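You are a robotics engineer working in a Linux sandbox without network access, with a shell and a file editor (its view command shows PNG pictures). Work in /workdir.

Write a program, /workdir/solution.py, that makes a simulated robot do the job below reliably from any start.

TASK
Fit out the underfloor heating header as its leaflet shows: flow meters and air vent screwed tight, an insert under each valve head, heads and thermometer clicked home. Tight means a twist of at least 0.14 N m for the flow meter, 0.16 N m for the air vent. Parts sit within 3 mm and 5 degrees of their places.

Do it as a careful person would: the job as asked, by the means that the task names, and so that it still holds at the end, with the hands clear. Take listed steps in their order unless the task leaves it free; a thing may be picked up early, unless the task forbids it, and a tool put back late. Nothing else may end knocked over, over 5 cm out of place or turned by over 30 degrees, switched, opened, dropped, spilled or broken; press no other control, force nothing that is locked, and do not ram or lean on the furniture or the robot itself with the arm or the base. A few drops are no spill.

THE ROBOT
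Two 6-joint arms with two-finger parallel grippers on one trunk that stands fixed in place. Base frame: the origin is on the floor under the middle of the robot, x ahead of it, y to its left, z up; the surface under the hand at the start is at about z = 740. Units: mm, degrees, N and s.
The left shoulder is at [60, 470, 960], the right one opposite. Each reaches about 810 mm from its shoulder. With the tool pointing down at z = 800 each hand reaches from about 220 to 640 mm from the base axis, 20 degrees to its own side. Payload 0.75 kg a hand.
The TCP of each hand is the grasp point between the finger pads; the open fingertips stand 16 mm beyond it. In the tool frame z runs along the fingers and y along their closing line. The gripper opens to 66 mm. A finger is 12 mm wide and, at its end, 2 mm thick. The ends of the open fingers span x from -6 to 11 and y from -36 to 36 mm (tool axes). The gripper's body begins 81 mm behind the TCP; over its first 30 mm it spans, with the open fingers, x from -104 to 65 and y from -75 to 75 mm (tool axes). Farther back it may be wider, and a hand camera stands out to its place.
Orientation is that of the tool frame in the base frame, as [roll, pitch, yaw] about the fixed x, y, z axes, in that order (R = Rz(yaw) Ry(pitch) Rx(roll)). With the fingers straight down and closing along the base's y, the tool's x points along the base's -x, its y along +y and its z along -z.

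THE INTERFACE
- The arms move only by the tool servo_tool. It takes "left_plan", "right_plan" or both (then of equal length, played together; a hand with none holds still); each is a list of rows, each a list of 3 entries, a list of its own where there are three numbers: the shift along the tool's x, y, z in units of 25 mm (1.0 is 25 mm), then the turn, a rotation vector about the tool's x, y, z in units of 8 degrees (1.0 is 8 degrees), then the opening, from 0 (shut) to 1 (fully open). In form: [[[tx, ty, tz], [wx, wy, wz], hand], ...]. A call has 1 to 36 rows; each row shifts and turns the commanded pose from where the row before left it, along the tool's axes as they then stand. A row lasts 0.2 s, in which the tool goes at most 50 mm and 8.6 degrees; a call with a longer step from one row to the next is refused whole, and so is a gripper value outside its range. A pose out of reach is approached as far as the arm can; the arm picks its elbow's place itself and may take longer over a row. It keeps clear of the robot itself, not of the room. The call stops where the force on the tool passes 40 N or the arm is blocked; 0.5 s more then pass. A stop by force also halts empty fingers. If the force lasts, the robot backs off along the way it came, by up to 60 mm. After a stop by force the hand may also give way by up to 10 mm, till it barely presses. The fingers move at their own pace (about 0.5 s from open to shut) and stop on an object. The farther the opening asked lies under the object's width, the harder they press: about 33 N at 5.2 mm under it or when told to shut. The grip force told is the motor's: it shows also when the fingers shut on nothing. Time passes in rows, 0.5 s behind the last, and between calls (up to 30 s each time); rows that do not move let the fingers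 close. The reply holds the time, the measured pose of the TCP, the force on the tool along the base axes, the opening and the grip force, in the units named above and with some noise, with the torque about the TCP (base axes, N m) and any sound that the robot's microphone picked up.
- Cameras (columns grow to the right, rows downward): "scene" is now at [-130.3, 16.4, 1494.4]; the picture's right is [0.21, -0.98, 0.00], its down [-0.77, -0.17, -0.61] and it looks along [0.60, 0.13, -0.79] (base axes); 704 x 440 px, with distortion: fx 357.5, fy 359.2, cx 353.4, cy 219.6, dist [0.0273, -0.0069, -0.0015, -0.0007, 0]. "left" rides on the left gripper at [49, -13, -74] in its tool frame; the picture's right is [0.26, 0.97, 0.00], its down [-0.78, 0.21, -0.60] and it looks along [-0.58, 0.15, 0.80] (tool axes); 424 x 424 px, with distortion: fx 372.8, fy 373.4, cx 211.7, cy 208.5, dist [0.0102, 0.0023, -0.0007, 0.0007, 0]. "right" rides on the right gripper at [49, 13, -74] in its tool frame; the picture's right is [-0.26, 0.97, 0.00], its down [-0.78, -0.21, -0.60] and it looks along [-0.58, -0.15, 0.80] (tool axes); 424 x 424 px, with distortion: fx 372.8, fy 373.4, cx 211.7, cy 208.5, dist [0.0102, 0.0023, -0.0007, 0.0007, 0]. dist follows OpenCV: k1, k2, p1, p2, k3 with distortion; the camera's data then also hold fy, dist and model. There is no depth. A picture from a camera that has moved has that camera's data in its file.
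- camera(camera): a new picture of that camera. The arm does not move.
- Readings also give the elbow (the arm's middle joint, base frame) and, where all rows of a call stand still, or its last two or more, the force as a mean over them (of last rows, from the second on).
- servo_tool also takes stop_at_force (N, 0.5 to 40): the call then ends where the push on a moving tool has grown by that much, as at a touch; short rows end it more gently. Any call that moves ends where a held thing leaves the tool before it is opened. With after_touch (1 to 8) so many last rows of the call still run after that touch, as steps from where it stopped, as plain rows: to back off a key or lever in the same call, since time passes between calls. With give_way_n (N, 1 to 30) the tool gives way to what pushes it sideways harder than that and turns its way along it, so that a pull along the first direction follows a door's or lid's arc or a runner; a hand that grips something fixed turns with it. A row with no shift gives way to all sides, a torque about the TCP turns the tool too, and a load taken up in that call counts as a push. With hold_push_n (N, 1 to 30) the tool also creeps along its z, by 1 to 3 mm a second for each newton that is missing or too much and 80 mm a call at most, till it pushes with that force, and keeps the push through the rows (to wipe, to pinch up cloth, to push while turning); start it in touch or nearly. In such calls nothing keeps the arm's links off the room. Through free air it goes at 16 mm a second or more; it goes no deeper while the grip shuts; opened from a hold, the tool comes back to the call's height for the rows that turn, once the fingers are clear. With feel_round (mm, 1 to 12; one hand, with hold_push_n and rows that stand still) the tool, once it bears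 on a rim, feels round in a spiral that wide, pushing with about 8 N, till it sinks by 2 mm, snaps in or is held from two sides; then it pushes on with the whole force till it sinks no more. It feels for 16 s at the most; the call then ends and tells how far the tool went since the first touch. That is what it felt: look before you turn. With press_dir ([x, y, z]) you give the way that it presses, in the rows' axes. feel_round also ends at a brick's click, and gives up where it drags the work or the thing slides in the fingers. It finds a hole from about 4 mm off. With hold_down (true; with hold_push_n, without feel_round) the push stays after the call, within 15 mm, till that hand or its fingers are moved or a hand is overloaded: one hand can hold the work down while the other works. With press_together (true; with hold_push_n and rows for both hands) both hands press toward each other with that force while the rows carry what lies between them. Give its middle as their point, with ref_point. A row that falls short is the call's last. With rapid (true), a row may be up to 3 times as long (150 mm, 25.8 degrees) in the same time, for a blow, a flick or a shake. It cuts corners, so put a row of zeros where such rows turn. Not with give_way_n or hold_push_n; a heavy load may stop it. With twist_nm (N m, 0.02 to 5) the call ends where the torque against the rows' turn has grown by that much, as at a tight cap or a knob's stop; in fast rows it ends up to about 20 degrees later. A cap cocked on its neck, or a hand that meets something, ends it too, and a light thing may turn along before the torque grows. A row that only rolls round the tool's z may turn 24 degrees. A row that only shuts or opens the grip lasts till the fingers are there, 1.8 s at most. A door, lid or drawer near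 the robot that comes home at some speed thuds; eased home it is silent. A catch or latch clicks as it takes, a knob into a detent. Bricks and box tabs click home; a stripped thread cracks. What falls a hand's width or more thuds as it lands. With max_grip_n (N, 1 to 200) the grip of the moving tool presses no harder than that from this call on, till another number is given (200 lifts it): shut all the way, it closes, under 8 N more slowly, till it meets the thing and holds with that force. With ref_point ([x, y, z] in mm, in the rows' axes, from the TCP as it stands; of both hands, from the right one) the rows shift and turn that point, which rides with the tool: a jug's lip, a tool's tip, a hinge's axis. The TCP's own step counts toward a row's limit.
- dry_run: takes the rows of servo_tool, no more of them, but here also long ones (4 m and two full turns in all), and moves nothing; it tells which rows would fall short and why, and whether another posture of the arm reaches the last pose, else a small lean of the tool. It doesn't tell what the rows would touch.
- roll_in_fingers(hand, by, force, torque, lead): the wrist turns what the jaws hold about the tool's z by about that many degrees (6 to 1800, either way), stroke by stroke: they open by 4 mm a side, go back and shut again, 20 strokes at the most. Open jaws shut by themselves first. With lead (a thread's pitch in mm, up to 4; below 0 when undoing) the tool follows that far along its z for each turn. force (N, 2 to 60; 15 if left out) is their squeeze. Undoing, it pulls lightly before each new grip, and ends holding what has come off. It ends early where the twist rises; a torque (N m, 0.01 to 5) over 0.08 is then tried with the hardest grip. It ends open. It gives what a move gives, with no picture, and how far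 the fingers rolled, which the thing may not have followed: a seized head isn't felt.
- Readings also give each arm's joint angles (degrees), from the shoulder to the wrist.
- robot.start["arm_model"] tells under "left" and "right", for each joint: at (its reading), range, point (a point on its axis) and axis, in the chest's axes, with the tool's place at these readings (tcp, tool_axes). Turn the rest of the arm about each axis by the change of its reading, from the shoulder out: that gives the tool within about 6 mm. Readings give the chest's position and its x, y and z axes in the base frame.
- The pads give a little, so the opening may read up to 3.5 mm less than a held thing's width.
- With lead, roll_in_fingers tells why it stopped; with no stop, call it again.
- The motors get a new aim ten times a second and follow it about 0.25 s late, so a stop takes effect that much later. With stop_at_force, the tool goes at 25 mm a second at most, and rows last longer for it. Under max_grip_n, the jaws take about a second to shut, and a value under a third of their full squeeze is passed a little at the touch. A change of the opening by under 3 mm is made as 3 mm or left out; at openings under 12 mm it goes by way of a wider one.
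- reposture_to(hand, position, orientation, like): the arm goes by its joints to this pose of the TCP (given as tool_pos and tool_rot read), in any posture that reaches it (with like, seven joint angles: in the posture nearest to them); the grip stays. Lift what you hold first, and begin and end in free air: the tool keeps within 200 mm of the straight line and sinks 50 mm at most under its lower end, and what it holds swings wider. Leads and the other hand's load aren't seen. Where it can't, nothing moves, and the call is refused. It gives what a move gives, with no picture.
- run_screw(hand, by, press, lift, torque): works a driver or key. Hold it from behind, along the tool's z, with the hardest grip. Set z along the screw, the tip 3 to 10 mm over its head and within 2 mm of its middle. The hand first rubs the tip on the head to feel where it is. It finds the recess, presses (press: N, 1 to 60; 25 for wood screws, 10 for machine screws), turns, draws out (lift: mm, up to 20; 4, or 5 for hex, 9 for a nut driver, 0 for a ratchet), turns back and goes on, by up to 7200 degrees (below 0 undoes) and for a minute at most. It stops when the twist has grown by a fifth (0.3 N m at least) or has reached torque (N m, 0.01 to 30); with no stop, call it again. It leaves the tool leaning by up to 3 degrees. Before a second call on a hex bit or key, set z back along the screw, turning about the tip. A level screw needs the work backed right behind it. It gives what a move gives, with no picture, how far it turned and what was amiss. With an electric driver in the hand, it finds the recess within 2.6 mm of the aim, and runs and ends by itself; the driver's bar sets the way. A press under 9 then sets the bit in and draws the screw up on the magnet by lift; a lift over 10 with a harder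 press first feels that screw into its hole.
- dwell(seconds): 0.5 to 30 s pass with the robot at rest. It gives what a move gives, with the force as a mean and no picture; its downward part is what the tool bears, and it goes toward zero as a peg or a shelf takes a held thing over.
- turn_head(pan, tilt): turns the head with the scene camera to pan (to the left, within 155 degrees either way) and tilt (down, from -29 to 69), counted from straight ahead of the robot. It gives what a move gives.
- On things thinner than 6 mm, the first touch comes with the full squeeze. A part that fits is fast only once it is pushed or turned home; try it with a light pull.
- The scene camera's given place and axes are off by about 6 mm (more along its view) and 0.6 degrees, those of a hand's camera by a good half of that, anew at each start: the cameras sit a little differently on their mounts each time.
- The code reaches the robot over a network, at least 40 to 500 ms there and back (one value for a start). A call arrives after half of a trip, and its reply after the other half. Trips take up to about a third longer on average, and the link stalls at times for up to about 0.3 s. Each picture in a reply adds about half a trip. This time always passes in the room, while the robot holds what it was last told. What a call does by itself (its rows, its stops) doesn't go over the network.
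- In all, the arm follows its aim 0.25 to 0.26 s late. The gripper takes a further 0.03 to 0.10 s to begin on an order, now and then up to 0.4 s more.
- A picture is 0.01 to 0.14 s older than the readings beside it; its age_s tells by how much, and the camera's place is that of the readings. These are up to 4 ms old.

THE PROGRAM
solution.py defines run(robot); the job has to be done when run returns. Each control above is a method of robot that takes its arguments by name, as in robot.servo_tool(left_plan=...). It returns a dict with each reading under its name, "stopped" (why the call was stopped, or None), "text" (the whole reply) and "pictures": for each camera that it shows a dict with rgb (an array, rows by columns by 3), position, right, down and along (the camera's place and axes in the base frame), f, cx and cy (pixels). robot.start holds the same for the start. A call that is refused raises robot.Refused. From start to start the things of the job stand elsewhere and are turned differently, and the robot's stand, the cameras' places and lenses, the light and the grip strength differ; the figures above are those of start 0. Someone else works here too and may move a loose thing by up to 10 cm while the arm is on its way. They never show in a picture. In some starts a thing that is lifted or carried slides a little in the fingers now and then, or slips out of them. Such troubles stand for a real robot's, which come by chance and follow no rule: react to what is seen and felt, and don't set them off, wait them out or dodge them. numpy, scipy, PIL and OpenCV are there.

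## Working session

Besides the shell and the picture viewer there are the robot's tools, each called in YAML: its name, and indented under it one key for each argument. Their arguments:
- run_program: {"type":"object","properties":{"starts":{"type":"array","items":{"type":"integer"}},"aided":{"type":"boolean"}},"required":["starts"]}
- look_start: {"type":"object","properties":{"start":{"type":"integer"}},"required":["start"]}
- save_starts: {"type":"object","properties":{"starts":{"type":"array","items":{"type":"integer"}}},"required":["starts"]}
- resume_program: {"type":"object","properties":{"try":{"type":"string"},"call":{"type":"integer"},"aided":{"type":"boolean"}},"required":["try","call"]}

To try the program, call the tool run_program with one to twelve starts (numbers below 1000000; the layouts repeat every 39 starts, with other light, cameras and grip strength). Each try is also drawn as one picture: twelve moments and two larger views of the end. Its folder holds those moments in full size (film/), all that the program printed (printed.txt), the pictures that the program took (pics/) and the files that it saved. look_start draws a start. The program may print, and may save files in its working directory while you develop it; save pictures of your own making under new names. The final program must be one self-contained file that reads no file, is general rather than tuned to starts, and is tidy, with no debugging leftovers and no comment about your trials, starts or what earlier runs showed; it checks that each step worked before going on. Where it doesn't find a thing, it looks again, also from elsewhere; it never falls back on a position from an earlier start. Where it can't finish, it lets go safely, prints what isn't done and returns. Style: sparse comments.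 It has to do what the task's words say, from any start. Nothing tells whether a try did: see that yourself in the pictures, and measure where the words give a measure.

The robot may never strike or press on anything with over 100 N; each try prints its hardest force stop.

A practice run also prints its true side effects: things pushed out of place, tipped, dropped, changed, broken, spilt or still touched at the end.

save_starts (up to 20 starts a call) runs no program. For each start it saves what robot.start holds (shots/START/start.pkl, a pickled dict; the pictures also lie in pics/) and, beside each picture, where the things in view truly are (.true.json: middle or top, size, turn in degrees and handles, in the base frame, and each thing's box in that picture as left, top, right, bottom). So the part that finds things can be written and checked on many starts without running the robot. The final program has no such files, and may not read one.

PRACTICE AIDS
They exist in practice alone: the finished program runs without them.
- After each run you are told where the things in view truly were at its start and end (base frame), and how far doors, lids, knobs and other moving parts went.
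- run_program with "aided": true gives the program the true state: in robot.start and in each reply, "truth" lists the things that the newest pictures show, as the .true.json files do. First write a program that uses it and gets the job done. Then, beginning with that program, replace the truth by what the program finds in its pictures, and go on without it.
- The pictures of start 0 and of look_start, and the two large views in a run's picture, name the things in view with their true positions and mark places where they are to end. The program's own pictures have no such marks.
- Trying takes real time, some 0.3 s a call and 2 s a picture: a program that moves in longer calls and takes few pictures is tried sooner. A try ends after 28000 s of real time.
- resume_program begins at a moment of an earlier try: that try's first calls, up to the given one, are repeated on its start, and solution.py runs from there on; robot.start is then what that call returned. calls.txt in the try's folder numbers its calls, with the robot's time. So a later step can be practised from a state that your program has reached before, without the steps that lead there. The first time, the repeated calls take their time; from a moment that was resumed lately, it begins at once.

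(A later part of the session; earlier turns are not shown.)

```bash
cd /workdir && wc -l src/*.py && cat src/a_geom.py src/b_solids.py src/c_things.py
```

```text
  175 src/a_geom.py
  166 src/b_solids.py
  118 src/c_things.py
  187 src/d_sight.py
  294 src/e_arm.py
  110 src/f_calib.py
  160 src/g_find.py
  225 src/h_plan.py
  168 src/i_site.py
  171 src/j_carry.py
  218 src/k_job.py
 1992 total
import copy
import functools
import itertools

import cv2
import numpy as np
from scipy.optimize import least_squares, nnls
from scipy.spatial import ConvexHull
from scipy.spatial.transform import Rotation

EX, EY, EZ = np.eye(3)
norm = np.linalg.norm


class Trouble(Exception):
    """A step did not work."""


# ---------------------------------------------------------------- geometry

def unit(v):
    v = np.asarray(v, float)
    return v / np.maximum(norm(v, axis=-1, keepdims=True), 1e-12)


def turn(v):
    return Rotation.from_rotvec(np.radians(v).reshape(-1, 3)).as_matrix().reshape(np.shape(v) + (3,))


def turn_of(R):
    return np.degrees(Rotation.from_matrix(R).as_rotvec())


def about(axis, deg):
    return turn(np.asarray(deg, float)[..., None] * axis)


def wrap(deg):
    return (deg + 180.0) % 360.0 - 180.0


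def angle(a, b):
    return np.degrees(np.arccos(np.clip(np.sum(unit(a) * unit(b), -1), -1, 1)))


def heading(deg):
    a = np.radians(deg)
    return np.stack([np.cos(a), np.sin(a), 0 * a], -1)


def bearing(v):
    return np.degrees(np.arctan2(v[..., 1], v[..., 0]))


def pose(R=None, p=(0, 0, 0)):
    R, p = np.eye(3) if R is None else np.asarray(R), np.asarray(p, float)
    T = np.zeros(np.broadcast_shapes(R.shape[:-2], p.shape[:-1]) + (4, 4))
    T[..., :3, :3], T[..., :3, 3], T[..., 3, 3] = R, p, 1
    return T


def inv(T):
    R = np.swapaxes(T[..., :3, :3], -1, -2)
    return pose(R, -(R @ T[..., :3, 3:])[..., 0])


def rigid(T):
    """The pose, rid of rounding errors."""
    u, _, v = np.linalg.svd(T[:3, :3])
    return pose(u @ v, T[:3, 3])


def apply(T, P):
    return P @ np.swapaxes(T[..., :3, :3], -1, -2) + (T[..., None, :3, 3] if T.ndim > 2 else T[:3, 3])


def twist(x):
    return pose(turn(x[3:6]), x[:3])


def twist_of(T):
    return np.r_[T[:3, 3], turn_of(T[:3, :3])]


def shifted(T, d):
    return pose(T[..., :3, :3], T[..., :3, 3] + d)


def swing_to(a, b):
    """The shortest turn that takes direction a to direction b."""
    n = np.cross(a, b)
    if norm(n) < 1e-6:
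        n = np.cross(a, [0.3, 0.5, 0.8])
    return turn(unit(n) * angle(a, b))


def along(p, axis):
    return pose(swing_to(EZ, axis), p)


def blend(A, B, f):
    f = np.asarray(f, float)[..., None]
    return pose(A[:3, :3] @ turn(f * turn_of(A[:3, :3].T @ B[:3, :3])), A[:3, 3] + f * (B[:3, 3] - A[:3, 3]))


def grid(*ranges):
    return np.stack(np.meshgrid(*ranges, indexing="ij"), -1).reshape(-1, len(ranges))


def span(reach, step):
    return np.arange(-reach, reach + step / 2, step)


# ---------------------------------------------------------------- kinematics

JOINTS = [0, 1, 3, 4, 5, 6]


class Chain:
    """Yaw, shoulder, elbow and a roll-pitch-roll wrist; all angles in degrees."""

    def __init__(self, model, chest):
        at, point = np.array(model["at"])[JOINTS], np.array(model["point"])[JOINTS]
        self.limits = np.array(model["range"])[JOINTS]
        self.sign = np.sign(model["axis"][0][2])
        self.shoulder = point[1] + np.round(chest, -1)
        self.upper, self.fore = norm(point[2] - point[1]), norm(point[4] - point[2])
        self.hand = norm(model["tcp"] - point[4])
        upper = point[2] - point[1]
        self.crook = np.degrees(np.arctan2(upper @ heading(self.sign * at[0]), upper[2])) - at[1]

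    def frames(self, q):
        q = np.asarray(q, float)
        base = about(EZ, self.sign * q[..., 0])
        elbow = self.shoulder + self.upper * (base @ about(EY, q[..., 1] + self.crook))[..., 2]
        fore = base @ about(EY, q[..., 1] + q[..., 2])
        wrist = elbow + self.fore * fore[..., 2]
        rolled = fore @ about(EZ, self.sign * q[..., 3])
        R = rolled @ about(EY, q[..., 4]) @ about(EZ, self.sign * q[..., 5])
        return pose(R, wrist + self.hand * R[..., 2]), base, elbow, wrist, rolled

    def forward(self, q):
        return self.frames(q)[0]

    def jacobian(self, q):
        """Shift (mm) and turn (degrees) of the tool for one degree of each joint."""
        T, base, elbow, wrist, rolled = self.frames(q)
        s = self.sign
        axes = np.array([s * EZ, base[:, 1], base[:, 1], s * rolled[:, 2], rolled[:, 1], s * T[:3, 2]])
        points = np.array([self.shoulder, self.shoulder, elbow, wrist, wrist, wrist])
        return np.vstack([np.radians(np.cross(axes, T[:3, 3] - points)).T, axes.T])

    def load(self, q):
        """A rough measure of the weight that each joint bears."""
        T, base, elbow, wrist, rolled = self.frames(q)
        z = T[..., :3, 2]
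        e, w, h = (np.sum((p - self.shoulder) * base[..., 0], -1) for p in (elbow, wrist, wrist + 80 * z))
        tip = [-np.cross(axis, z)[..., 2] for axis in (self.sign * rolled[..., 2], rolled[..., 1])]
        return np.stack([0 * e, (h + 0.4 * w + 0.8 * e) / 1000, (h + 0.4 * w - 1.4 * e) / 500, *tip, 0 * e], -1)

    def inverse(self, T):
        """Joint angles with the elbow up and the wrist bent down; NaN out of reach."""
        R = T[..., :3, :3]
        w = T[..., :3, 3] - self.hand * R[..., 2] - self.shoulder
        d, a, b = norm(w, axis=-1), self.upper, self.fore
        with np.errstate(invalid="ignore"):
            bend = np.degrees(np.arccos((d * d - a * a - b * b) / (2 * a * b)))
            lift = np.degrees(np.arccos((d * d + a * a - b * b) / (2 * a * d)))
        slope = np.degrees(np.arccos(w[..., 2] / d)) - np.nan_to_num(lift)
        W = np.swapaxes(about(EZ, bearing(w)) @ about(EY, slope + np.nan_to_num(bend)), -1, -2) @ R
        roll = np.degrees(np.arctan2(W[..., 1, 2], W[..., 0, 2]))
        spin = np.degrees(np.arctan2(W[..., 2, 1], -W[..., 2, 0]))
        pitch = np.degrees(np.arccos(np.clip(W[..., 2, 2], -1, 1)))
        s = self.sign
        return np.stack([s * bearing(w), slope - self.crook, bend + self.crook, s * roll, pitch, s * spin], -1)
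# ---------------------------------------------------------------- solids

TABLE, BRASS, BORE, STEEL, RED, BLUE, WOOD, WHITE, GREY, BLACK, GLASS, PAPER, HAND, MAT, OTHER = range(15)


class Round:
    """A cone or cylinder about the z axis of `at`; `bore` is (diameter, chamfer, material) of a hole in its top."""

    def __init__(self, stuff, z0, z1, d0, d1=None, at=None, bore=None, rims=(0, 1)):
        self.z, self.r = np.array([z0, z1], float), np.array([d0, d0 if d1 is None else d1]) / 2
        self.stuff = np.array([stuff, stuff, bore[2] if bore else stuff])
        self.at = np.eye(4) if at is None else at
        self.back = inv(self.at)
        self.slope = (self.r[1] - self.r[0]) / (z1 - z0)
        self.middle = apply(self.at, EZ * self.z.mean())
        self.size = np.hypot(self.r.max(), (z1 - z0) / 2)
        self.mouth = [(z1, bore[0] / 2 + bore[1]), (z1 - bore[1], bore[0] / 2)] if bore else []
        self.rings = [(self.z[k], self.r[k]) for k in rims] + self.mouth

    def radius(self, z):
        return self.r[0] + self.slope * (z - self.z[0])

    def entry(self, eye, rays):
        o, d = apply(self.back, eye), rays @ self.at[:3, :3]

        def disc(z, r):
            t = (z - o[2]) / d[:, 2]
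            return t, norm(o[:2] + t[:, None] * d[:, :2], axis=1) <= r

        r, k = self.radius(o[2]), self.slope * d[:, 2]
        a, b = d[:, 0] ** 2 + d[:, 1] ** 2 - k * k, d[:, :2] @ o[:2] - r * k
        with np.errstate(all="ignore"):
            side = (-b - np.sqrt(b * b - a * (o[:2] @ o[:2] - r * r))) / a
            z = o[2] + side * d[:, 2]
            end = (d[:, 2] < 0).astype(int)
            cap, on = disc(self.z[end], self.r[end])
            depth, face = np.where(on, cap, np.where((z >= self.z[0]) & (z <= self.z[1]), side, np.inf)), on.astype(int)
            if self.mouth:
                on &= (end == 1) & disc(*self.mouth[0])[1]
                deep, through = disc(*self.mouth[1])
                depth[on], face[on] = deep[on], 1 + through[on]
        return depth, face

    def distance(self, P):
        P = apply(self.back, P)
        z = P[..., 2]
        out = np.hypot(P[..., 0], P[..., 1]) - self.radius(np.clip(z, *self.z))
        over = np.maximum(self.z[0] - z, z - self.z[1])
        return np.where((out > 0) & (over > 0), np.hypot(out, over), np.maximum(out, over))

    def edges(self, eye, step):
        o, P, D = apply(self.back, eye), [], []
        for z, r in self.rings:
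            n = 2 * int(np.pi * r / step + 2)
            h = heading(np.arange(n) * 360 / n)
            P.append(r * h + z * EZ)
            D.append(np.cross(EZ, h))
        c = self.radius(o[2]) / max(norm(o[:2]), 1e-6)
        n = int((self.z[1] - self.z[0]) / step + 0.6)
        if abs(c) < 1 and n:
            z = self.z[0] + (np.arange(n) + 0.5) / n * (self.z[1] - self.z[0])
            for h in heading(bearing(o) + np.degrees(np.arccos(c)) * np.array([1, -1])):
                P.append(self.radius(z)[:, None] * h + z[:, None] * EZ)
                D.append(np.tile(EZ + self.slope * h, (n, 1)))
        return apply(self.at, np.vstack(P)), np.vstack(D) @ self.at[:3, :3].T


class Vague(Round):
    """Stands in for a piece that is only roughly round; it shows no edges."""

    def edges(self, eye, step):
        return np.zeros((2, 0, 3))


class Facets:
    """The convex hull of some corners."""

    def __init__(self, stuff, corners):
        self.corners = np.array(corners, float)
        planes = ConvexHull(self.corners).equations
        self.planes = planes[np.unique(np.round(planes, 4) + 0.0, axis=0, return_index=True)[1]]
        self.stuff = np.full(len(self.planes), stuff)
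        on = (np.abs(self.corners @ self.planes[:, :3].T + self.planes[:, 3]) < 1e-3).astype(int)
        self.lines = self.corners[np.argwhere(np.triu(on @ on.T >= 2, 1))]
        self.middle = self.corners.mean(0)
        self.size = norm(self.corners - self.middle, axis=1).max()

    def entry(self, eye, rays):
        rate = rays @ self.planes[:, :3].T + 1e-12
        t = -(self.planes[:, :3] @ eye + self.planes[:, 3]) / rate
        near = np.where(rate < 0, t, -np.inf)
        hit = near.max(1) < np.where(rate > 0, t, np.inf).min(1)
        return np.where(hit, near.max(1), np.inf), near.argmax(1)

    def distance(self, P):
        return (P @ self.planes[:, :3].T + self.planes[:, 3]).max(-1)

    def edges(self, eye, step):
        P, D = [], []
        for a, b in self.lines:
            n = int(norm(b - a) / step + 0.6)
            P.append(a + (np.arange(n)[:, None] + 0.5) / max(n, 1) * (b - a))
            D.append(np.tile(b - a, (n, 1)))
        return np.vstack(P), unit(np.vstack(D))


def box(stuff, xs, ys, zs):
    return Facets(stuff, list(itertools.product(xs, ys, zs)))


def nut(stuff, z0, z1, across, at):
    ring = across / 2 * heading(np.arange(6) * 60.0)
    return Facets(stuff, apply(at, np.vstack([ring + z0 * EZ, ring + z1 * EZ])))


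def rod(stuff, z0, z1, d, low=0.0, high=0.0, at=None, bore=None):
    """The pieces of a cylinder whose ends are bevelled by `low` and `high`."""
    pieces = [Round(stuff, z0 + low, z1 - high, d, at=at)]
    if low:
        pieces.append(Round(stuff, z0, z0 + low, d - 2 * low, d, at, rims=[0]))
    if high:
        pieces.append(Round(stuff, z1 - high, z1, d, d - 2 * high, at, bore, rims=[1]))
    return pieces


class Body:
    """Pieces that stand at a pose."""

    def __init__(self, pieces, T=None):
        self.pieces, self.T = pieces, np.eye(4) if T is None else T


def gaps(P, bodies, cap=30.0):
    """Distance of each point to the nearest body, up to `cap`."""
    flat = P.reshape(-1, 3)
    gap = np.full(len(flat), cap)
    for body in bodies:
        middles, sizes = np.array([p.middle for p in body.pieces]), np.array([p.size for p in body.pieces])
        middle = middles.mean(0)
        reach = (norm(middles - middle, axis=1) + sizes).max() + cap
        middle = apply(body.T, middle)
        i = np.flatnonzero(np.abs(flat[:, 1] - middle[1]) < reach)
        i = i[np.square(flat[i] - middle).sum(1) < reach ** 2]
        local = apply(inv(body.T), flat[i])
        for piece in body.pieces if len(i) else ():
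            j = np.flatnonzero(np.square(local - piece.middle).sum(1) < (piece.size + cap) ** 2)
            gap[i[j]] = np.minimum(gap[i[j]], piece.distance(local[j]))
    return gap.reshape(P.shape[:-1])


def cast(bodies, eye, rays):
    """Depth, material, face and body that each ray meets first."""
    depth = np.full(len(rays), np.inf)
    stuff, face, owner = np.full(len(rays), OTHER), np.full(len(rays), -1), np.full(len(rays), -1)
    for k, body in enumerate(bodies):
        o, d = apply(inv(body.T), eye), rays @ body.T[:3, :3]
        for j, piece in enumerate(body.pieces):
            to = piece.middle - o
            room = to @ to - piece.size ** 2
            i = np.flatnonzero(d @ to > (np.sqrt(room) if room > 0 else -np.inf))
            if len(i):
                t, f = piece.entry(o, d[i])
                first = (t > 0) & (t < depth[i])
                i = i[first]
                depth[i], stuff[i], face[i], owner[i] = t[first], piece.stuff[f[first]], f[first] + 100 * j + 100000 * k, k
    return depth, stuff, face, owner
# ---------------------------------------------------------------- the things of the job

TOP = 740.0
RIM, FLOW_X, RETURN_X = 82.0, 42.0, -42.0
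LOOPS_Y, END_Y = (85.0, 30.0, -25.0), -95.0


def header_pieces():
    """The header, from the middle of its board on the table; x away from the robot."""
    pieces = [box(WOOD, (-85.2, 85.2), (-149.9, 149.9), (0, 12)),
              box(RED, (-2.5, 10.5), (-5, 65), (12, 12.4)), box(BLUE, (-80.5, -69.4), (-130, -60), (12, 12.4)),
              box(STEEL, (-66, 66), (105, 121), (12, 33.8)), box(STEEL, (-66, 66), (-68, -52), (12, 33.8))]
    for x, band, mouths in ((FLOW_X, RED, [(23.8, 14.8)] * 3 + [(21.8, 11.1)]),
                            (RETURN_X, BLUE, [(28.1, 17)] * 3 + [(18, 9.3)])):
        bar = along([x, 0, 45], EY)
        pieces += [Round(STEEL, -121.8, 124.8, 34, at=bar), Round(band, 104, 123, 34.4, at=bar),
                   nut(BRASS, 124.8, 145.9, 41.1, bar), nut(BRASS, -131.7, -121.8, 35.6, bar)]
        for y, (outer, inner) in zip(LOOPS_Y + (END_Y,), mouths):
            pieces += rod(BRASS, 53, RIM, outer, 0, 1.2, pose(None, [x, y, 0]), (inner, 1.18, BORE))
        for y in LOOPS_Y:
            outlet = along([x, y, 45], np.sign(x) * EX)
            pieces += [nut(BRASS, 14.6, 23.9, 23.6, outlet), Round(BRASS, 23.9, 36, 17, at=outlet)]
    return pieces + [Round(BRASS, 60.3, 69.8, 35.9, at=pose(None, [RETURN_X, y, 0])) for y in LOOPS_Y]


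HEADER = header_pieces()
LEAFLET = [Facets(PAPER, [(x, y, z) for x, z in ((116, 0), (268, 265), (312, 265), (312, 0)) for y in (-210, 210)])]
BENCH = [box(TABLE, (-250, 310), (-800, 800), (-30, 0))]
NEIGHBOURS = [box(OTHER, (-130, 40), (505, 800), (0, 35)), box(OTHER, (35, 110), (505, 620), (0, 85)),
              box(OTHER, (-130, 420), (610, 900), (0, 190)), box(OTHER, (-100, 30), (-800, -495), (0, 30)),
              box(OTHER, (-100, 110), (-900, -660), (0, 190)), box(OTHER, (310, 420), (-800, 800), (0, 40)),
              Facets(OTHER, apply(pose(None, [0, -738, 0]), LEAFLET[0].corners))]
BLOCKS = [[box(WOOD, (-55, 55), (-80, 80), (0, 20))], [box(WOOD, (-25, 25), (-62.5, 62.5), (0, 22))]]


class Kind:
    """A turned part; z runs from its lower end to its top.

    A grip is (z, diameter), the best one first; `rests` are the tilts at which it lies still on a table.
    A part that is pushed home has a `face`: the height of the ring to press on, and the opening that meets it."""

    def __init__(self, name, pieces, grips, rests, seated, x, ys, face=None):
        self.name, self.pieces, self.grips, self.rests, self.face = name, pieces, grips, rests, face
        self.thread = 0.0 if face else 4.5
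        self.places = [np.array([x, y, seated]) for y in ys]
        self.length = max(p.middle[2] + np.ptp(p.z) / 2 for p in pieces)
        self.width = 2 * max(p.r.max() for p in pieces)
        self.middle = grips[0][0] * EZ
        self.skin = np.vstack([apply(p.at, r * heading(np.arange(0, 360, 30.0)) + z * EZ)
                               for p in pieces if np.ptp(p.z) > 1 for z, r in zip(p.z, p.r)])
        self.sides = self.side_views()

    def side_views(self):
        """Points, their materials and the area that show from each 10 degrees between above and below."""
        views = []
        for R in about(EY, np.arange(0, 181, 10.0)):
            rays = unit(grid(span(50, 1.3), span(22, 1.3), [-400]) @ R.T)
            eye = self.middle + 400 * R[:, 2]
            depth, stuff, _, _ = cast([Body(self.pieces)], eye, rays)
            image = stuff.reshape(len(span(50, 1.3)), -1).astype(np.uint8)
            even = cv2.morphologyEx(image, cv2.MORPH_GRADIENT, np.ones((3, 3))).ravel() == 0
            hits = np.flatnonzero(np.isfinite(depth) & even)
            i = hits[np.linspace(0, len(hits) - 1, 64).astype(int)]
            views.append((eye + depth[i, None] * rays[i] - self.middle, stuff[i], np.isfinite(depth).sum() * 1.3 ** 2))
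        return [np.array(x) for x in zip(*views)]

    def resting(self, tilt, yaw=0.0, spot=(0, 0, 0)):
        """Its pose when it lies with its middle over a spot."""
        R = about(EY, tilt)
        lift = -((self.skin - self.middle) @ R[2]).min()
        return pose(about(EZ, yaw), spot) @ pose(R, lift * EZ - R @ self.middle)


METER = Kind("flow meter",
             rod(BRASS, 0, 14, 13.4, 1.15) + rod(RED, 14, 36, 26, 0.8, 0.8) + rod(GLASS, 36, 72, 15, 0, 2)
             + [Round(BLACK, z - 0.35, z + 0.35, 15.2) for z in 42.3 + 6 * np.arange(5)],
             [(25, 26), (29, 26), (52, 15)], [90], 68, FLOW_X, LOOPS_Y)
VENT = Kind("air vent",
            rod(BRASS, 0, 14, 9.7, 0.7) + [Vague(BRASS, 14, 22, 21)] + rod(BRASS, 22, 62.3, 31.9, 2, 1)
            + rod(BLACK, 62.3, 71, 9.9, 0, 0.6),
            [(40, 32), (33, 32), (50, 32)], [90], 68, FLOW_X, [END_Y])
INSERT = Kind("valve insert",
              rod(BRASS, 0, 18, 15.6, 1.15) + [Round(BLACK, 5, 7.1, 15.75)] + rod(BRASS, 18, 28, 22, 0.8, 0.8)
              + rod(STEEL, 28, 35.8, 3.5),
              [(23, 22), (25, 22)], [0, 80], 64, RETURN_X, LOOPS_Y, (28, 10))
HEAD = Kind("valve head",
            [Round(WHITE, -46.8, -0.2, 40, at=pose(about(EX, 180)), bore=(30, 0.1, GREY)), Round(GREY, 3, 9, 40.2),
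             Round(WHITE, 46.8, 50, 40, 33.4, rims=[1])] + rod(BLUE, 50, 53.8, 17.5, 0, 1),
            [(28, 40), (36, 40)], [90, 0, 180], 70, RETURN_X, LOOPS_Y, (50, 24))
THERMOMETER = Kind("thermometer", rod(STEEL, 0, 15.5, 8) + rod(BLACK, 15.5, 29.5, 40.2) + rod(WHITE, 29.5, 29.7, 37.4),
                   [(22, 40), (24, 40)], [0, 43, 90, 180], 66, RETURN_X, [END_Y], (30, 20))
KINDS = [METER, VENT, INSERT, HEAD, THERMOMETER]


class Part(Body):
    def __init__(self, kind, T):
        super().__init__(kind.pieces, T)
        self.kind, self.quality, self.tries, self.moves, self.views = kind, 1.0, 0, 0, ()

    @property
    def middle(self):
        return apply(self.T, self.kind.middle)

    @property
    def axis(self):
        return self.T[:3, 2]

    @property
    def foot(self):
        return self.T[:3, 3]


def fingers(opening, back=-34.8, grow=0.0):
    """Both fingers in the tool frame, from their tips to z = back."""
    tip = np.array([(x, y, 16.2 + grow) for x in (-2.4 - grow, 7.5 + grow) for y in (-grow, 1.8 + grow)])
    root = np.array([(x, y, -34.8) for x in (-20.6 - grow, 17.7 + grow) for y in (5.0 - grow, 24.4 + grow)])
    corners = np.vstack([tip, tip + (root - tip) * (16.2 - back) / 51]) + [0, opening / 2, 0]
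    return [Facets(HAND, corners * [1, s, 1]) for s in (1, -1)]
```

```bash
cd /workdir && cat src/e_arm.py src/h_plan.py
```

```text
# ---------------------------------------------------------------- the arms

OPEN = 66.0
PER_ROW = np.array([3.0, 2.5, 3.0, 5.0, 4.0, 6.0])
REVERSAL = np.array([0.03, 0.08, 0.06, 0.2, 0.1, 0.2])
FLIP_COST = np.array([0.4, 2.0, 0.7, 0.3, 0.5, 0.1])
STIFFNESS = np.array([2.0, 4.4, 5.1, 0.9, 1.6, 0.21])  # N m for each degree that a joint lags


def lattice(corners, step):
    """Points on the faces of a six-sided block; its corners are given in the order of itertools.product."""
    c = np.reshape(corners, (2, 2, 2, 3)).astype(float)
    counts = [int(np.ceil(norm(np.diff(c, axis=k), axis=-1).max() / step)) + 1 for k in range(3)]
    f = grid(*(np.linspace(0, 1, n) for n in counts))
    f = f[np.isin(f, (0, 1)).any(1)]
    w = np.stack([1 - f, f], -1)
    return np.einsum("ni,nj,nk,ijkc->nc", w[:, 0], w[:, 1], w[:, 2], c)


@functools.lru_cache(None)
def hull(opening, side):
    """Points on the hand, and the room that each of them needs."""
    def block(xs, ys, zs, step=20):
        return lattice(list(itertools.product(xs, ys, zs)), step)

    def prism(corners, ys, step):
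        return lattice([(x, y, z) for x, z in corners for y in ys], step)

    tip = lattice(fingers(opening, -14)[0].corners, 6.5)
    root = fingers(opening)[0].corners[4:]
    finger = np.vstack([lattice(np.vstack([fingers(opening, -20)[0].corners[4:], root]), 13),
                        block((-27, 27), opening / 2 + np.array([4, 27]), (-62, -42), 18)])
    body = np.vstack([block((-28, 24), (-75, 75), (-100, -70), 26), block((-38, 38), (-36, 36), (-235, -130), 36),
                      prism([(46, -76), (56, -68), (53, -89), (63, -79)], -15 * side + np.array([-11, 11]), 12),
                      prism([(-58, -117), (-98, -99), (-67, -138), (-109, -119)], (-23, 23), 23)])
    parts = [(tip, 0.0), (tip * [1, -1, 1], 0.0), (finger, 2.0), (finger * [1, -1, 1], 2.0), (body, 4.0)]
    return np.vstack([p for p, _ in parts]), np.concatenate([np.full(len(p), m) for p, m in parts])


class Slack:
    """Learns how far friction and weight leave each joint behind its command, for either way of moving.

    The last term is the drift of the command since it was last known."""

    def __init__(self):
        self.x = np.array([[0, 0, 0.13, 0, 0], [0, -1.6, 0.5, 0.75, 0], [-0.3, 0, 0.1, 0.3, 0],
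                           [0, -0.3, 0.2, 0, 0], [0.05, -0.45, 0.22, 0, 0], [0, 0, 0.15, 0, 0]])
        self.P = np.tile(np.diag(np.square([0.1, 0.2, 0.08, 0.15, 0.1])), (6, 1, 1))

    @staticmethod
    def terms(load, way):
        return np.stack([np.ones_like(load), load, way, way * np.abs(load), np.ones_like(load)], -1)

    def lag(self, load, way):
        return np.sum(self.terms(load, way) * self.x, -1)

    def doubt(self, amount):
        self.P[:, 4, 4] += np.square(amount)

    def reset(self, amount):
        self.x[:, 4] = self.P[:, 4] = self.P[:, :, 4] = 0
        self.doubt(amount)

    def learn(self, load, way, lag, noise):
        a = self.terms(load, way)
        Pa = np.einsum("jkl,jl->jk", self.P, a)
        miss = lag - self.lag(load, way)
        spread = np.maximum(np.sum(a * Pa, 1), np.square(miss / 2))
        Pa[:, 4] += spread - np.sum(a * Pa, 1)
        self.P[:, 4, 4] += spread - np.einsum("jk,jkl,jl->j", a, self.P, a)
        gain = Pa / (spread + noise ** 2)[:, None]
        self.x += gain * miss[:, None]
        self.P -= gain[:, :, None] * Pa[:, None]


class Arm:
    """Poses and joint angles are the true ones: the readings plus the calibrated offsets."""

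    def __init__(self, robot, name):
        self.robot, self.name, self.side = robot, name, 1 if name == "left" else -1
        self.chain = Chain(robot.start["arm_model"][name], robot.start["chest position"])
        self.offset, self.slack, self.way, self.lead = np.zeros(6), Slack(), np.zeros(6), np.zeros(6)
        self.take(robot.start)
        self.command, self.synced, self.goal = self.read, False, self.q
        self.given_mount = self.mount = inv(self.read) @ camera_pose(robot.start["pictures"][name])
        self.first_view = View(robot.start["pictures"][name], self.mount)
        self.opening, self.force, self.heard = OPEN, 200, ""

    def take(self, reply):
        self.reply = reply
        turned = Rotation.from_euler("xyz", reply[self.name + "_tool_rot"], degrees=True).as_matrix()
        self.read = pose(turned, reply[self.name + "_tool_pos"])
        self.width = reply[self.name + "_grip_width"]
        rough = np.array(reply[self.name + "_joint angles"])[JOINTS]
        fine = self.chain.inverse(self.read)
        self.angles = fine if np.all(np.abs(fine - rough) < 2) else rough

    @property
    def q(self):
        return self.angles + self.offset

    @property
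    def T(self):
        return self.chain.forward(self.q)

    def solve(self, T):
        return self.chain.inverse(T)

    def ease(self, q):
        """Degrees to the nearest joint limit, stretched elbow or straight wrist."""
        q = q - self.offset
        low, high = np.maximum(self.chain.limits[:, 0] + 4, [-110, -60, 24, -170, 12, -170]), self.chain.limits[:, 1] - 5
        return np.nan_to_num(np.minimum(q - low, high - q).min(-1), nan=-99.0)

    def look(self):
        picture = self.robot.camera(camera=self.name)["pictures"][self.name]
        angles = self.chain.inverse(camera_pose(picture) @ inv(self.given_mount))
        if 0.03 < np.abs(angles - self.angles).max() < 5:
            self.angles = angles
        T = self.T
        view = View(picture, T @ self.mount, [Body(fingers(self.width, -62, 0.5), T)])
        dbg_set(view, call=self.robot.n, name=self.name)
        return view

    def send(self, aims, **options):
        """Plays commanded poses, one a row. Returns whether they were all played."""
        rows, last = [], self.command
        for aim in aims:
            x = twist_of(inv(last) @ aim)
            n = int(max(norm(x[:3]) / 48, norm(x[3:]) / 8.4)) + 1
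            for T in blend(last, aim, np.arange(1, n + 1) / n):
                x, last = twist_of(inv(last) @ T), T
                rows.append([(x[:3] / 25).tolist(), (x[3:] / 8).tolist(), self.opening / OPEN])
        for k in range(0, len(rows), 36):
            self.take(self.robot.servo_tool(**{self.name + "_plan": rows[k:k + 36]}, max_grip_n=self.force, **options))
            self.heard += self.reply["text"]
            if self.reply["stopped"]:
                self.command, self.way, self.goal, self.lead = self.read, np.zeros(6), self.q, np.zeros(6)
                self.synced = False
                self.slack.reset(0.3)
                return False
        self.command = last
        return True

    def sync(self):
        """Makes the command known again; in free air only."""
        if not self.synced or np.abs(self.slack.x[:, 4] * [2, 1, 1, 0.4, 1, 0.4]).max() > 0.6:
            self.slack.reset(0.1)
            T = self.chain.forward(self.angles + self.slack.lag(self.chain.load(self.q), np.zeros(6)))
            rot = Rotation.from_matrix(T[:3, :3]).as_euler("xyz", degrees=True)
            self.take(self.robot.reposture_to(hand=self.name, position=T[:3, 3].tolist(), orientation=rot.tolist(),
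                                              like=self.reply[self.name + "_joint angles"]))
            self.command, self.synced, self.way = T, True, np.zeros(6)

    def play(self, Q, free=True, push=0.0, rest=0, **options):
        """Follows joint angles, one set a row, with the command led by the joints' slack.

        In touch (not `free`) the path goes on from the last one's end, wherever the hand has got to,
        and the command may lead further, so as to push down with `push` newtons."""
        Q, before = np.vstack([self.q if free else self.goal, Q]), self.angles
        ways, way, turned = [], self.way, Q[0]
        for q in Q[1:]:
            moves = (np.abs(q - turned) > REVERSAL) | ((q - turned) * way > 0)
            way, turned = np.where(moves, np.sign(q - turned), way), np.where(moves, q, turned)
            ways.append(way)
        ways = np.array(ways[:1] + ways)
        lead = -push * np.degrees(self.chain.jacobian(Q[-1])[2]) / 1000 / STIFFNESS
        aims = Q - self.offset + self.slack.lag(self.chain.load(Q), ways) + np.linspace(self.lead, lead, len(Q))
        moved = np.abs(np.diff(Q, axis=0)).sum(0)
        if free and self.synced:
            aims = np.where(moved < 0.01, np.nan_to_num(self.chain.inverse(self.command) - aims[-1]) + aims, aims)
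        aims = np.vstack([aims[int(np.array_equal(ways[0], self.way)):]] + [aims[-1]] * rest)
        done = self.send(self.chain.forward(aims), **options)
        if done:
            self.goal, self.way, self.lead = Q[-1], way, lead
            if free:
                self.slack.doubt(0.1 + 0.015 * np.sqrt(moved.max()))
                slid = (moved > 0.01) & (((self.angles - before) * way > 0.05) | (moved > 1) | ((Q[-1] - self.q) * way > 0.05))
                self.slack.learn(self.chain.load(self.q), way, aims[-1] - self.angles, np.where(slid, 0.05, 99.0))
        return done

    def relax(self):
        """Takes back any push, so that the hand stays where it is when it lets go."""
        self.goal, self.way, self.lead = self.q, np.zeros(6), np.zeros(6)
        T = self.chain.forward(self.angles + self.slack.lag(self.chain.load(self.q), self.way))
        self.send(blend(self.command, T, [0.5, 1]))

    def torque(self, point):
        """The twist on the hand about the upright through a point."""
        force, torque = (np.array(self.reply[self.name + key]) for key in ("_ft_force", "_wrist_torque"))
        return (torque + np.cross(self.T[:3, 3] - point, force) / 1000)[2]

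    def joint_line(self, a, b, pace=1.0):
        n = int(np.abs((b - a) / PER_ROW).max() / pace) + 1
        return a + np.arange(1, n + 1)[:, None] / n * (b - a)

    def move(self, T, step=6.0, free=True, rows=1, **options):
        """Goes straight to a pose, `step` mm a row."""
        start = self.T if free else self.chain.forward(self.goal)
        x = twist_of(inv(start) @ T)
        n = int(max(norm(x[:3]), 3 * norm(x[3:])) / step) + rows
        Q = self.solve(blend(start, T, np.arange(1, n + 1) / n))
        if self.ease(Q).min() < -9:
            raise Trouble("a straight move leaves the arm's reach")
        return self.play(Q, free, **options)

    def error(self, T):
        return np.r_[T[:3, 3] - self.T[:3, 3], turn_of(T[:3, :3] @ self.T[:3, :3].T)]

    def nudge(self, T, point, weight):
        """A small correction of a point of the tool, in which as few joints as possible reverse."""
        arm, e, J = self.T[:3, :3] @ point, self.error(T), self.chain.jacobian(self.q)
        e[:3] += np.cross(np.radians(e[3:]), arm)
        J[:3] += np.cross(np.radians(J[3:].T), arm).T
        A, b, way = np.vstack([J * weight[:, None], 0.15 * np.eye(6)]), np.r_[e * weight, np.zeros(6)], np.where(self.way < 0, -1, 1)
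        options = []
        for flips in [(), *itertools.combinations((0, 2, 3, 4, 5), 1), *itertools.combinations((0, 2, 3, 4, 5), 2)]:
            sign = np.where(np.isin(range(6), flips), -way, way)
            step, miss = nnls(A * sign, b)
            options.append((miss ** 2 + sum(FLIP_COST[j] ** 2 for j in flips), tuple(step * sign)))
        return self.play([self.q + min(options)[1]])

    def home(self):
        return self.solve(pose(np.diag([-1.0, 1, -1]), [300, 400 * self.side, 1020]))

    def hand(self, opening, force=200):
        self.opening, self.force = float(np.clip(opening, 0, OPEN)), force
        self.send([self.command])

    def room(self, T, bodies, opening=None, load=None, cap=30.0):
        """The least room round the hand, and round points that it carries, at each pose."""
        points, need = hull(round(self.width if opening is None else opening), self.side)
        if load is not None:
            points, need = np.vstack([points, load]), np.r_[need, np.zeros(len(load))]
        poses = T.reshape(-1, 4, 4)
        chunks = np.array_split(poses, len(poses) // 300 + 1)
        return np.concatenate([(gaps(apply(c, points), bodies, cap + 7) - need).min(-1) for c in chunks]).reshape(T.shape[:-2])

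    def travel(self, q, bodies, load=None, pace=1.0):
        """Goes by the joints, with the shoulder raised on the way as far as obstacles ask."""
        self.sync()
        lift, best = np.array([0, 1.0, 0, 0, 0, 0]), None
        ends = self.room(self.chain.forward(np.array([self.q, q])), bodies, load=load)
        for a, b in sorted(itertools.product((0, 5, 11, 20, 32), repeat=2), key=sum):
            stops = [self.q, self.q - a * lift, q - b * lift, q]
            Q = np.vstack([self.joint_line(u, v, pace) for u, v in zip(stops, stops[1:]) if norm(u - v) > 1e-6] or [q[None]])
            T = self.chain.forward(Q)
            way = np.cumsum(norm(np.diff(T[:, :3, 3], axis=0, prepend=self.T[None, :3, 3]), axis=1))
            need = np.minimum(25, np.minimum(ends[0] - 2 + way / 6, ends[1] - 2 + (way[-1] - way) / 6))
            spare = (self.room(T, bodies, load=load) - need).min()
            if best is None or spare > best[0]:
                best = spare, Q
            if spare >= 0:
                break
        if best[0] < -20:
            raise Trouble("no free way for the arm")
        if not self.play(best[1], rest=1):
            raise Trouble("the arm was stopped on its way: %s" % self.reply["stopped"])


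class Press:
    """Sinks a point of the tool along the upright through its place at pose T, and keeps it from drifting aside."""

    def __init__(self, arm, T, point):
        self.arm, self.T, self.point = arm, T, point
        self.bias, self.low, self.force = np.zeros(6), np.inf, 0.0
        arm.heard = ""

    @property
    def off(self):
        return apply(self.arm.T, self.point) - apply(self.T, self.point)

    @property
    def clicked(self):
        return "click" in self.arm.heard

    def step(self):
        error = np.r_[-self.off[:2], 0, self.arm.error(self.T)[3:]]
        self.bias = np.clip(self.bias + 0.6 * np.sign(error) * np.maximum(np.abs(error) - 0.4, 0), -5, 5)
        self.low, R = min(self.low, self.off[2] - 2.5), turn(self.bias[3:]) @ self.T[:3, :3]
        goal = pose(R, apply(self.T, self.point) + self.bias[:3] + self.low * EZ - R @ self.point)
        return self.arm.move(goal, 1.5, False, 2, push=self.force, rest=1)

    def sink(self, height, most):
        """Pushes harder whenever it stalls, up to `most` newtons. Returns whether it clicked or got down so far."""
        for _ in range(45):
            before = self.off[2]
            if before < height or self.clicked or self.force > most or not self.step():
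                break
            felt = self.arm.reply[self.arm.name + "_ft_force"]
            dbg('     F', self.force, 'off', self.off, self.arm.error(self.T)[3:], 'bias', self.bias[:3], felt, self.arm.width)
            if before - self.off[2] < 0.6:
                self.force += 2.5 if felt[2] < 35 else most
        return self.off[2] < height or self.clicked
# ---------------------------------------------------------------- choosing grips

SPINS = np.arange(0, 360, 10.0)
SPARES = ((14, 0.0), (9, 0.5), (5, 1.5))
BACK = pose(None, [0, 0, -45])
REGRASP, TWIDDLE = 4.0, 1.5
FINGERTIP = np.array([7.5, 0, 16.2])


def spun(T, deg):
    return T @ pose(about(EZ, deg))


def grip_pose(slant, height, depth):
    """The tool in a part's frame. At slant 0 it comes from the top; above 0 its camera faces the part's lower end."""
    R = about(EY, -np.asarray(slant)) @ np.diag([-1.0, 1, -1])
    return pose(R, np.multiply.outer(height, EZ) - 2 * R[..., 0] - np.asarray(depth)[..., None] * R[..., 2])


class Grips:
    """Ways to hold a kind of part, with a cost for being less safe; those that `fit` suit the header."""

    def __init__(self, kind):
        slants = np.r_[np.arange(20, 66, 3), np.arange(-150, 20, 10), np.arange(70, 151, 10)]
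        slant, which, depth = grid(slants, range(len(kind.grips)), (4, 7, 10, 13)).T
        height, width = np.array(kind.grips)[which].T
        G = grip_pose(slant, height, depth)
        ok = [gaps(apply(T, hull(w + 1, 1)[0]), [Body(kind.pieces)], 3).min() > -0.3 for T, w in zip(G, width)]
        self.G, self.width, self.slant = G[ok], width[ok], slant[ok]
        self.fit = (self.slant >= 20) & (self.slant <= 65) & (self.width == width[0])
        self.cost = (0.3 * which + ((depth - 4) / 7) ** 2 + (width != width[0]))[ok]
        self.cost[self.fit] += ((self.slant[self.fit] - (22 if kind is THERMOMETER else 42)) / 30) ** 2


grips_of = functools.lru_cache(None)(Grips)


def strain(arm, *poses):
    """A cost that grows as any of these poses nears the arm's limits."""
    Q = np.array([arm.solve(T) for T in poses])
    ease = np.where(np.ptp(Q, axis=0).max(-1) < 70, arm.ease(Q).min(0), -99)
    return np.where(ease > -3, 2 * np.exp(-np.maximum(ease, -3) / 4), np.inf)


def squeeze(room):
    """A cost that grows as the room round the hand runs out."""
    return np.where(room > -5, 3 * np.exp(-np.maximum(room, -5) / 1.7), np.inf)


def cheapest(bound, extra, limit=np.inf):
    """The least of bound + extra(index), and its index; `extra` is asked only where it can matter."""
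    order, best = np.argsort(bound, axis=None), (limit, None)
    for k in range(0, len(order), 100):
        i = order[k:k + 100]
        i = i[bound.flat[i] < best[0]]
        if not len(i):
            break
        total = bound.flat[i] + extra(*np.unravel_index(i, bound.shape))
        if total.min() < best[0]:
            best = total.min(), np.unravel_index(i[total.argmin()], bound.shape)
    return best


def rooms(arm, T, openings, bodies):
    room = np.zeros(len(T))
    for opening in np.unique(openings):
        room[openings == opening] = arm.room(T[openings == opening], bodies, opening, cap=9)
    return room


def table_strain(arm, T):
    """The cost of taking or leaving a thing on the table at these poses of the tool."""
    cost, slope = np.full(T.shape[:-2], np.inf), np.abs(T[..., 2, 1])
    ok = (slope < 0.72) & (T[..., 2, 2] < -0.35)
    cost[ok] = strain(arm, T[ok], T[ok] @ BACK, shifted(T[ok], 60 * EZ)) + 3 * slope[ok] ** 2 + 1 + T[ok][:, 2, 2]
    return cost


def seat_costs(arm, kind, seat, G, bodies, spins=SPINS):
    """The cost of seating a part with each of these grips, for each turn of the grip round the part."""
    T = spun(shifted(seat, kind.thread * EZ), spins) @ G[:, None]
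    cost = strain(arm, T, shifted(T, 45 * EZ), T @ BACK)
    ok = cost < min(cost.min() + 6, np.inf)
    cost[~ok] = np.inf
    cost[ok] += squeeze(arm.room(T[ok], bodies, kind.grips[0][1] + 7, cap=9)) if ok.any() else 0
    return cost


def onward_costs(arm, kind, seat, bodies):
    """The same for all grips of a kind. The thermometer is best taken so that it goes in the right way round."""
    grips = grips_of(kind)
    cost = np.full((len(grips.G), len(SPINS)), np.inf)
    cost[grips.fit] = seat_costs(arm, kind, seat, grips.G[grips.fit], bodies)
    best = cost.min(1, keepdims=True)
    return np.minimum(cost, best + TWIDDLE) if kind is THERMOMETER else np.broadcast_to(best, cost.shape)


def levelled(part):
    """The part's pose, turned round its axis so that x points down where that is free to choose."""
    if part.kind is THERMOMETER:
        return part.T
    return spun(part.T, bearing(-part.T[2, :3]))


class Pick:
    """The best way for an arm to take a part, given what it costs to go on with each grip.

    It is `ready` if the hand already stands before the part."""

    def __init__(self, arm, part, onward, bodies, limit=np.inf):
        grips = grips_of(part.kind)
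        self.arm, self.part = arm, part
        T = spun(levelled(part), SPINS) @ grips.G[:, None]
        bound = grips.cost[:, None] + onward + part.tries + 4 * max(0.7 - part.quality, 0) + np.zeros(len(SPINS))
        away = inv(arm.T) @ T @ BACK
        near = (norm(away[..., :3, 3], axis=-1) < 25) & (np.trace(away[..., :3, :3], axis1=-2, axis2=-1) > 2.9)
        bound += 0.6 * ~near
        bound[bound < limit] += table_strain(arm, T[bound < limit])
        spare, care = np.array(SPARES).T

        def extra(g, k, s):
            openings = grips.width[g] + spare[s]
            room = rooms(arm, T[g, k], openings, bodies)
            ok = room > -5
            room[ok] = np.minimum(room[ok], rooms(arm, T[g, k][ok] @ pose(None, [0, 0, -25]), openings[ok], bodies))
            return squeeze(room)

        self.cost, index = cheapest(bound[..., None] + care, extra, limit)
        if index is None:
            self.cost = np.inf
        else:
            g, k, s = index
            self.T, self.width, self.opening = T[g, k], grips.width[g], grips.width[g] + spare[s]
            self.ready = near[g, k]
            dbg_set(self, slant=grips.slant[g], g=g, onward=np.broadcast_to(onward, bound.shape)[g, k])


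def plan_pick(parts, onward, bodies_but, limit=25.0):
    """The best pick of any of the parts, and whether it can go straight to the header. `onward` is by arm."""
    best, direct = None, True
    for part, arm in itertools.product(parts, onward):
        pick = Pick(arm, part, onward[arm], bodies_but(part), limit)
        if pick.cost < limit:
            best, limit = pick, pick.cost
    least = min(cost.min() for cost in onward.values()) + REGRASP
    for part, arm in itertools.product(parts, onward) if least < limit else ():
        detour = least + 2 * part.moves + 0.7 * (onward[arm].min() + REGRASP > least + 1)
        pick = Pick(arm, part, detour, bodies_but(part), limit)
        if pick.cost < limit:
            best, limit, direct = pick, pick.cost, False
    return best, direct


def plan_put(arm, part, held, spots, onward, bodies):
    """Where to lay a held part down so that it can be taken again with a grip that suits the header."""
    kind = part.kind
    lies = np.concatenate([kind.resting(tilt, np.arange(0, 360 if tilt % 180 else 1, 30.0)[:, None], spots[None])
                           .reshape(-1, 4, 4) for tilt in kind.rests])
    Q = spun(lies[:, None], np.arange(0, 360, 5.0)[None])
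    puts = table_strain(arm, Q @ inv(held))
    T = Q[np.arange(len(Q)), puts.argmin(1)]
    bound = puts.min(1)
    ok = np.isfinite(bound)
    if ok.any():
        bound[ok] += squeeze(arm.room(T[ok] @ inv(held), bodies, arm.width + 12, cap=9))
    grips, again = grips_of(kind), np.full(len(T), np.inf)
    for other, cost in onward.items():
        cost = cost + grips.cost[:, None]
        g = np.flatnonzero(cost.min(1) < cost.min() + 2.5)
        g = g[np.unique(grips.slant[g], return_index=True)[1]][::2]
        for k in np.flatnonzero(bound < 12) if len(g) else ():
            tools = spun(levelled(Part(kind, T[k])), SPINS[::2]) @ grips.G[g, None]
            again[k] = min(again[k], (table_strain(other, tools) + cost[g, ::2]).min())
    least = min(cost.min() for cost in onward.values())

    def extra(ks):
        direct = [min(Pick(a, Part(kind, T[k]), cost, bodies, least + 10).cost for a, cost in onward.items()) for k in ks]
        return np.minimum(direct, least + 12)

    order = np.argsort(bound + np.minimum(again, least + 12))[:12]
    total = bound[order] + extra(order)
    return T[order[total.argmin()]] if np.isfinite(total.min()) else None


def plan_strokes(arms, part, bodies, daring=0):
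    """The arm, the grip and the two ends of the longest swing round a standing part."""
    width, options, best = part.kind.grips[0][1], [], (17.0 - 3 * daring, None)
    heights = [h for h, w in part.kind.grips if w == width]
    for arm, slant, height, depth in itertools.product(arms, range(25, 66, 3), heights, (6, 10)):
        spins, G = bearing(part.foot - arm.chain.shoulder) + span(70, 2.0), grip_pose(slant, height, depth)
        ok = arm.ease(arm.solve(spun(pose(None, part.foot), spins) @ G)) > -2 * daring
        merit = 1 - 0.1 * (height != heights[0]) - 0.15 * (depth > 6) - abs(slant - 43) / 200
        options.append((min(2 * ok.sum(), 90) * merit, merit, arm, G, spins, ok))
    for most, merit, arm, G, spins, ok in sorted(options, key=lambda o: -o[0]):
        if most > best[0]:
            ok[ok] = arm.room(spun(pose(None, part.foot), spins[ok]) @ G, bodies, width + 9, cap=5) > 1 - daring
            for a, b in spins[np.flatnonzero(np.diff(np.r_[0, ok, 0])).reshape(-1, 2) - [0, 1]]:
                if min(b - a, 90) * merit > best[0]:
                    best = min(b - a, 90) * merit, (arm, G, (a + b) / 2 + np.array([1, -1]) * min(b - a, 84) / 2)
    if best[1] is None and daring == 4:
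        raise Trouble("there is no room to turn the %s" % part.kind.name)
    return best[1] or plan_strokes(arms, part, bodies, daring + 1)


def plan_press(arms, kind, seat, bodies, avoid=()):
    """The arm, its pose with the fingertips on a seated part's face, and the pose from which it sees the part."""
    slants, best = np.arange(20, 63, 6.0), (np.inf,)
    G = grip_pose(slants, kind.grips[0][0], 0 * slants + 4)
    V = spun(seat, SPINS) @ G[:, None] @ BACK
    T = spun(seat, SPINS) @ pose(G[:, :3, :3], kind.face[0] * EZ - G[:, :3, :3] @ FINGERTIP)[:, None]
    for arm in arms:
        bound = strain(arm, T, shifted(T, 25 * EZ), V) + slants[:, None] / 60
        bound += np.minimum(angle(T[..., :3, 2], arm.T[:3, 2]) / 40 + norm(V[..., :3, 3] - arm.T[:3, 3], axis=-1) / 300, 1)
        for z in avoid:
            bound += 3 * (angle(T[..., :3, 2], z) < 20)

        def extra(s, k):
            return squeeze(arm.room(T[s, k], bodies, kind.face[1], cap=9)) + squeeze(arm.room(V[s, k], bodies, OPEN, cap=9))

        cost, index = cheapest(bound, extra, best[0])
        if index:
            best = cost, arm, T[index], V[index]
    if len(best) == 1:
        raise Trouble("there is no room to press the %s" % kind.name)
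    return best[1:]
```

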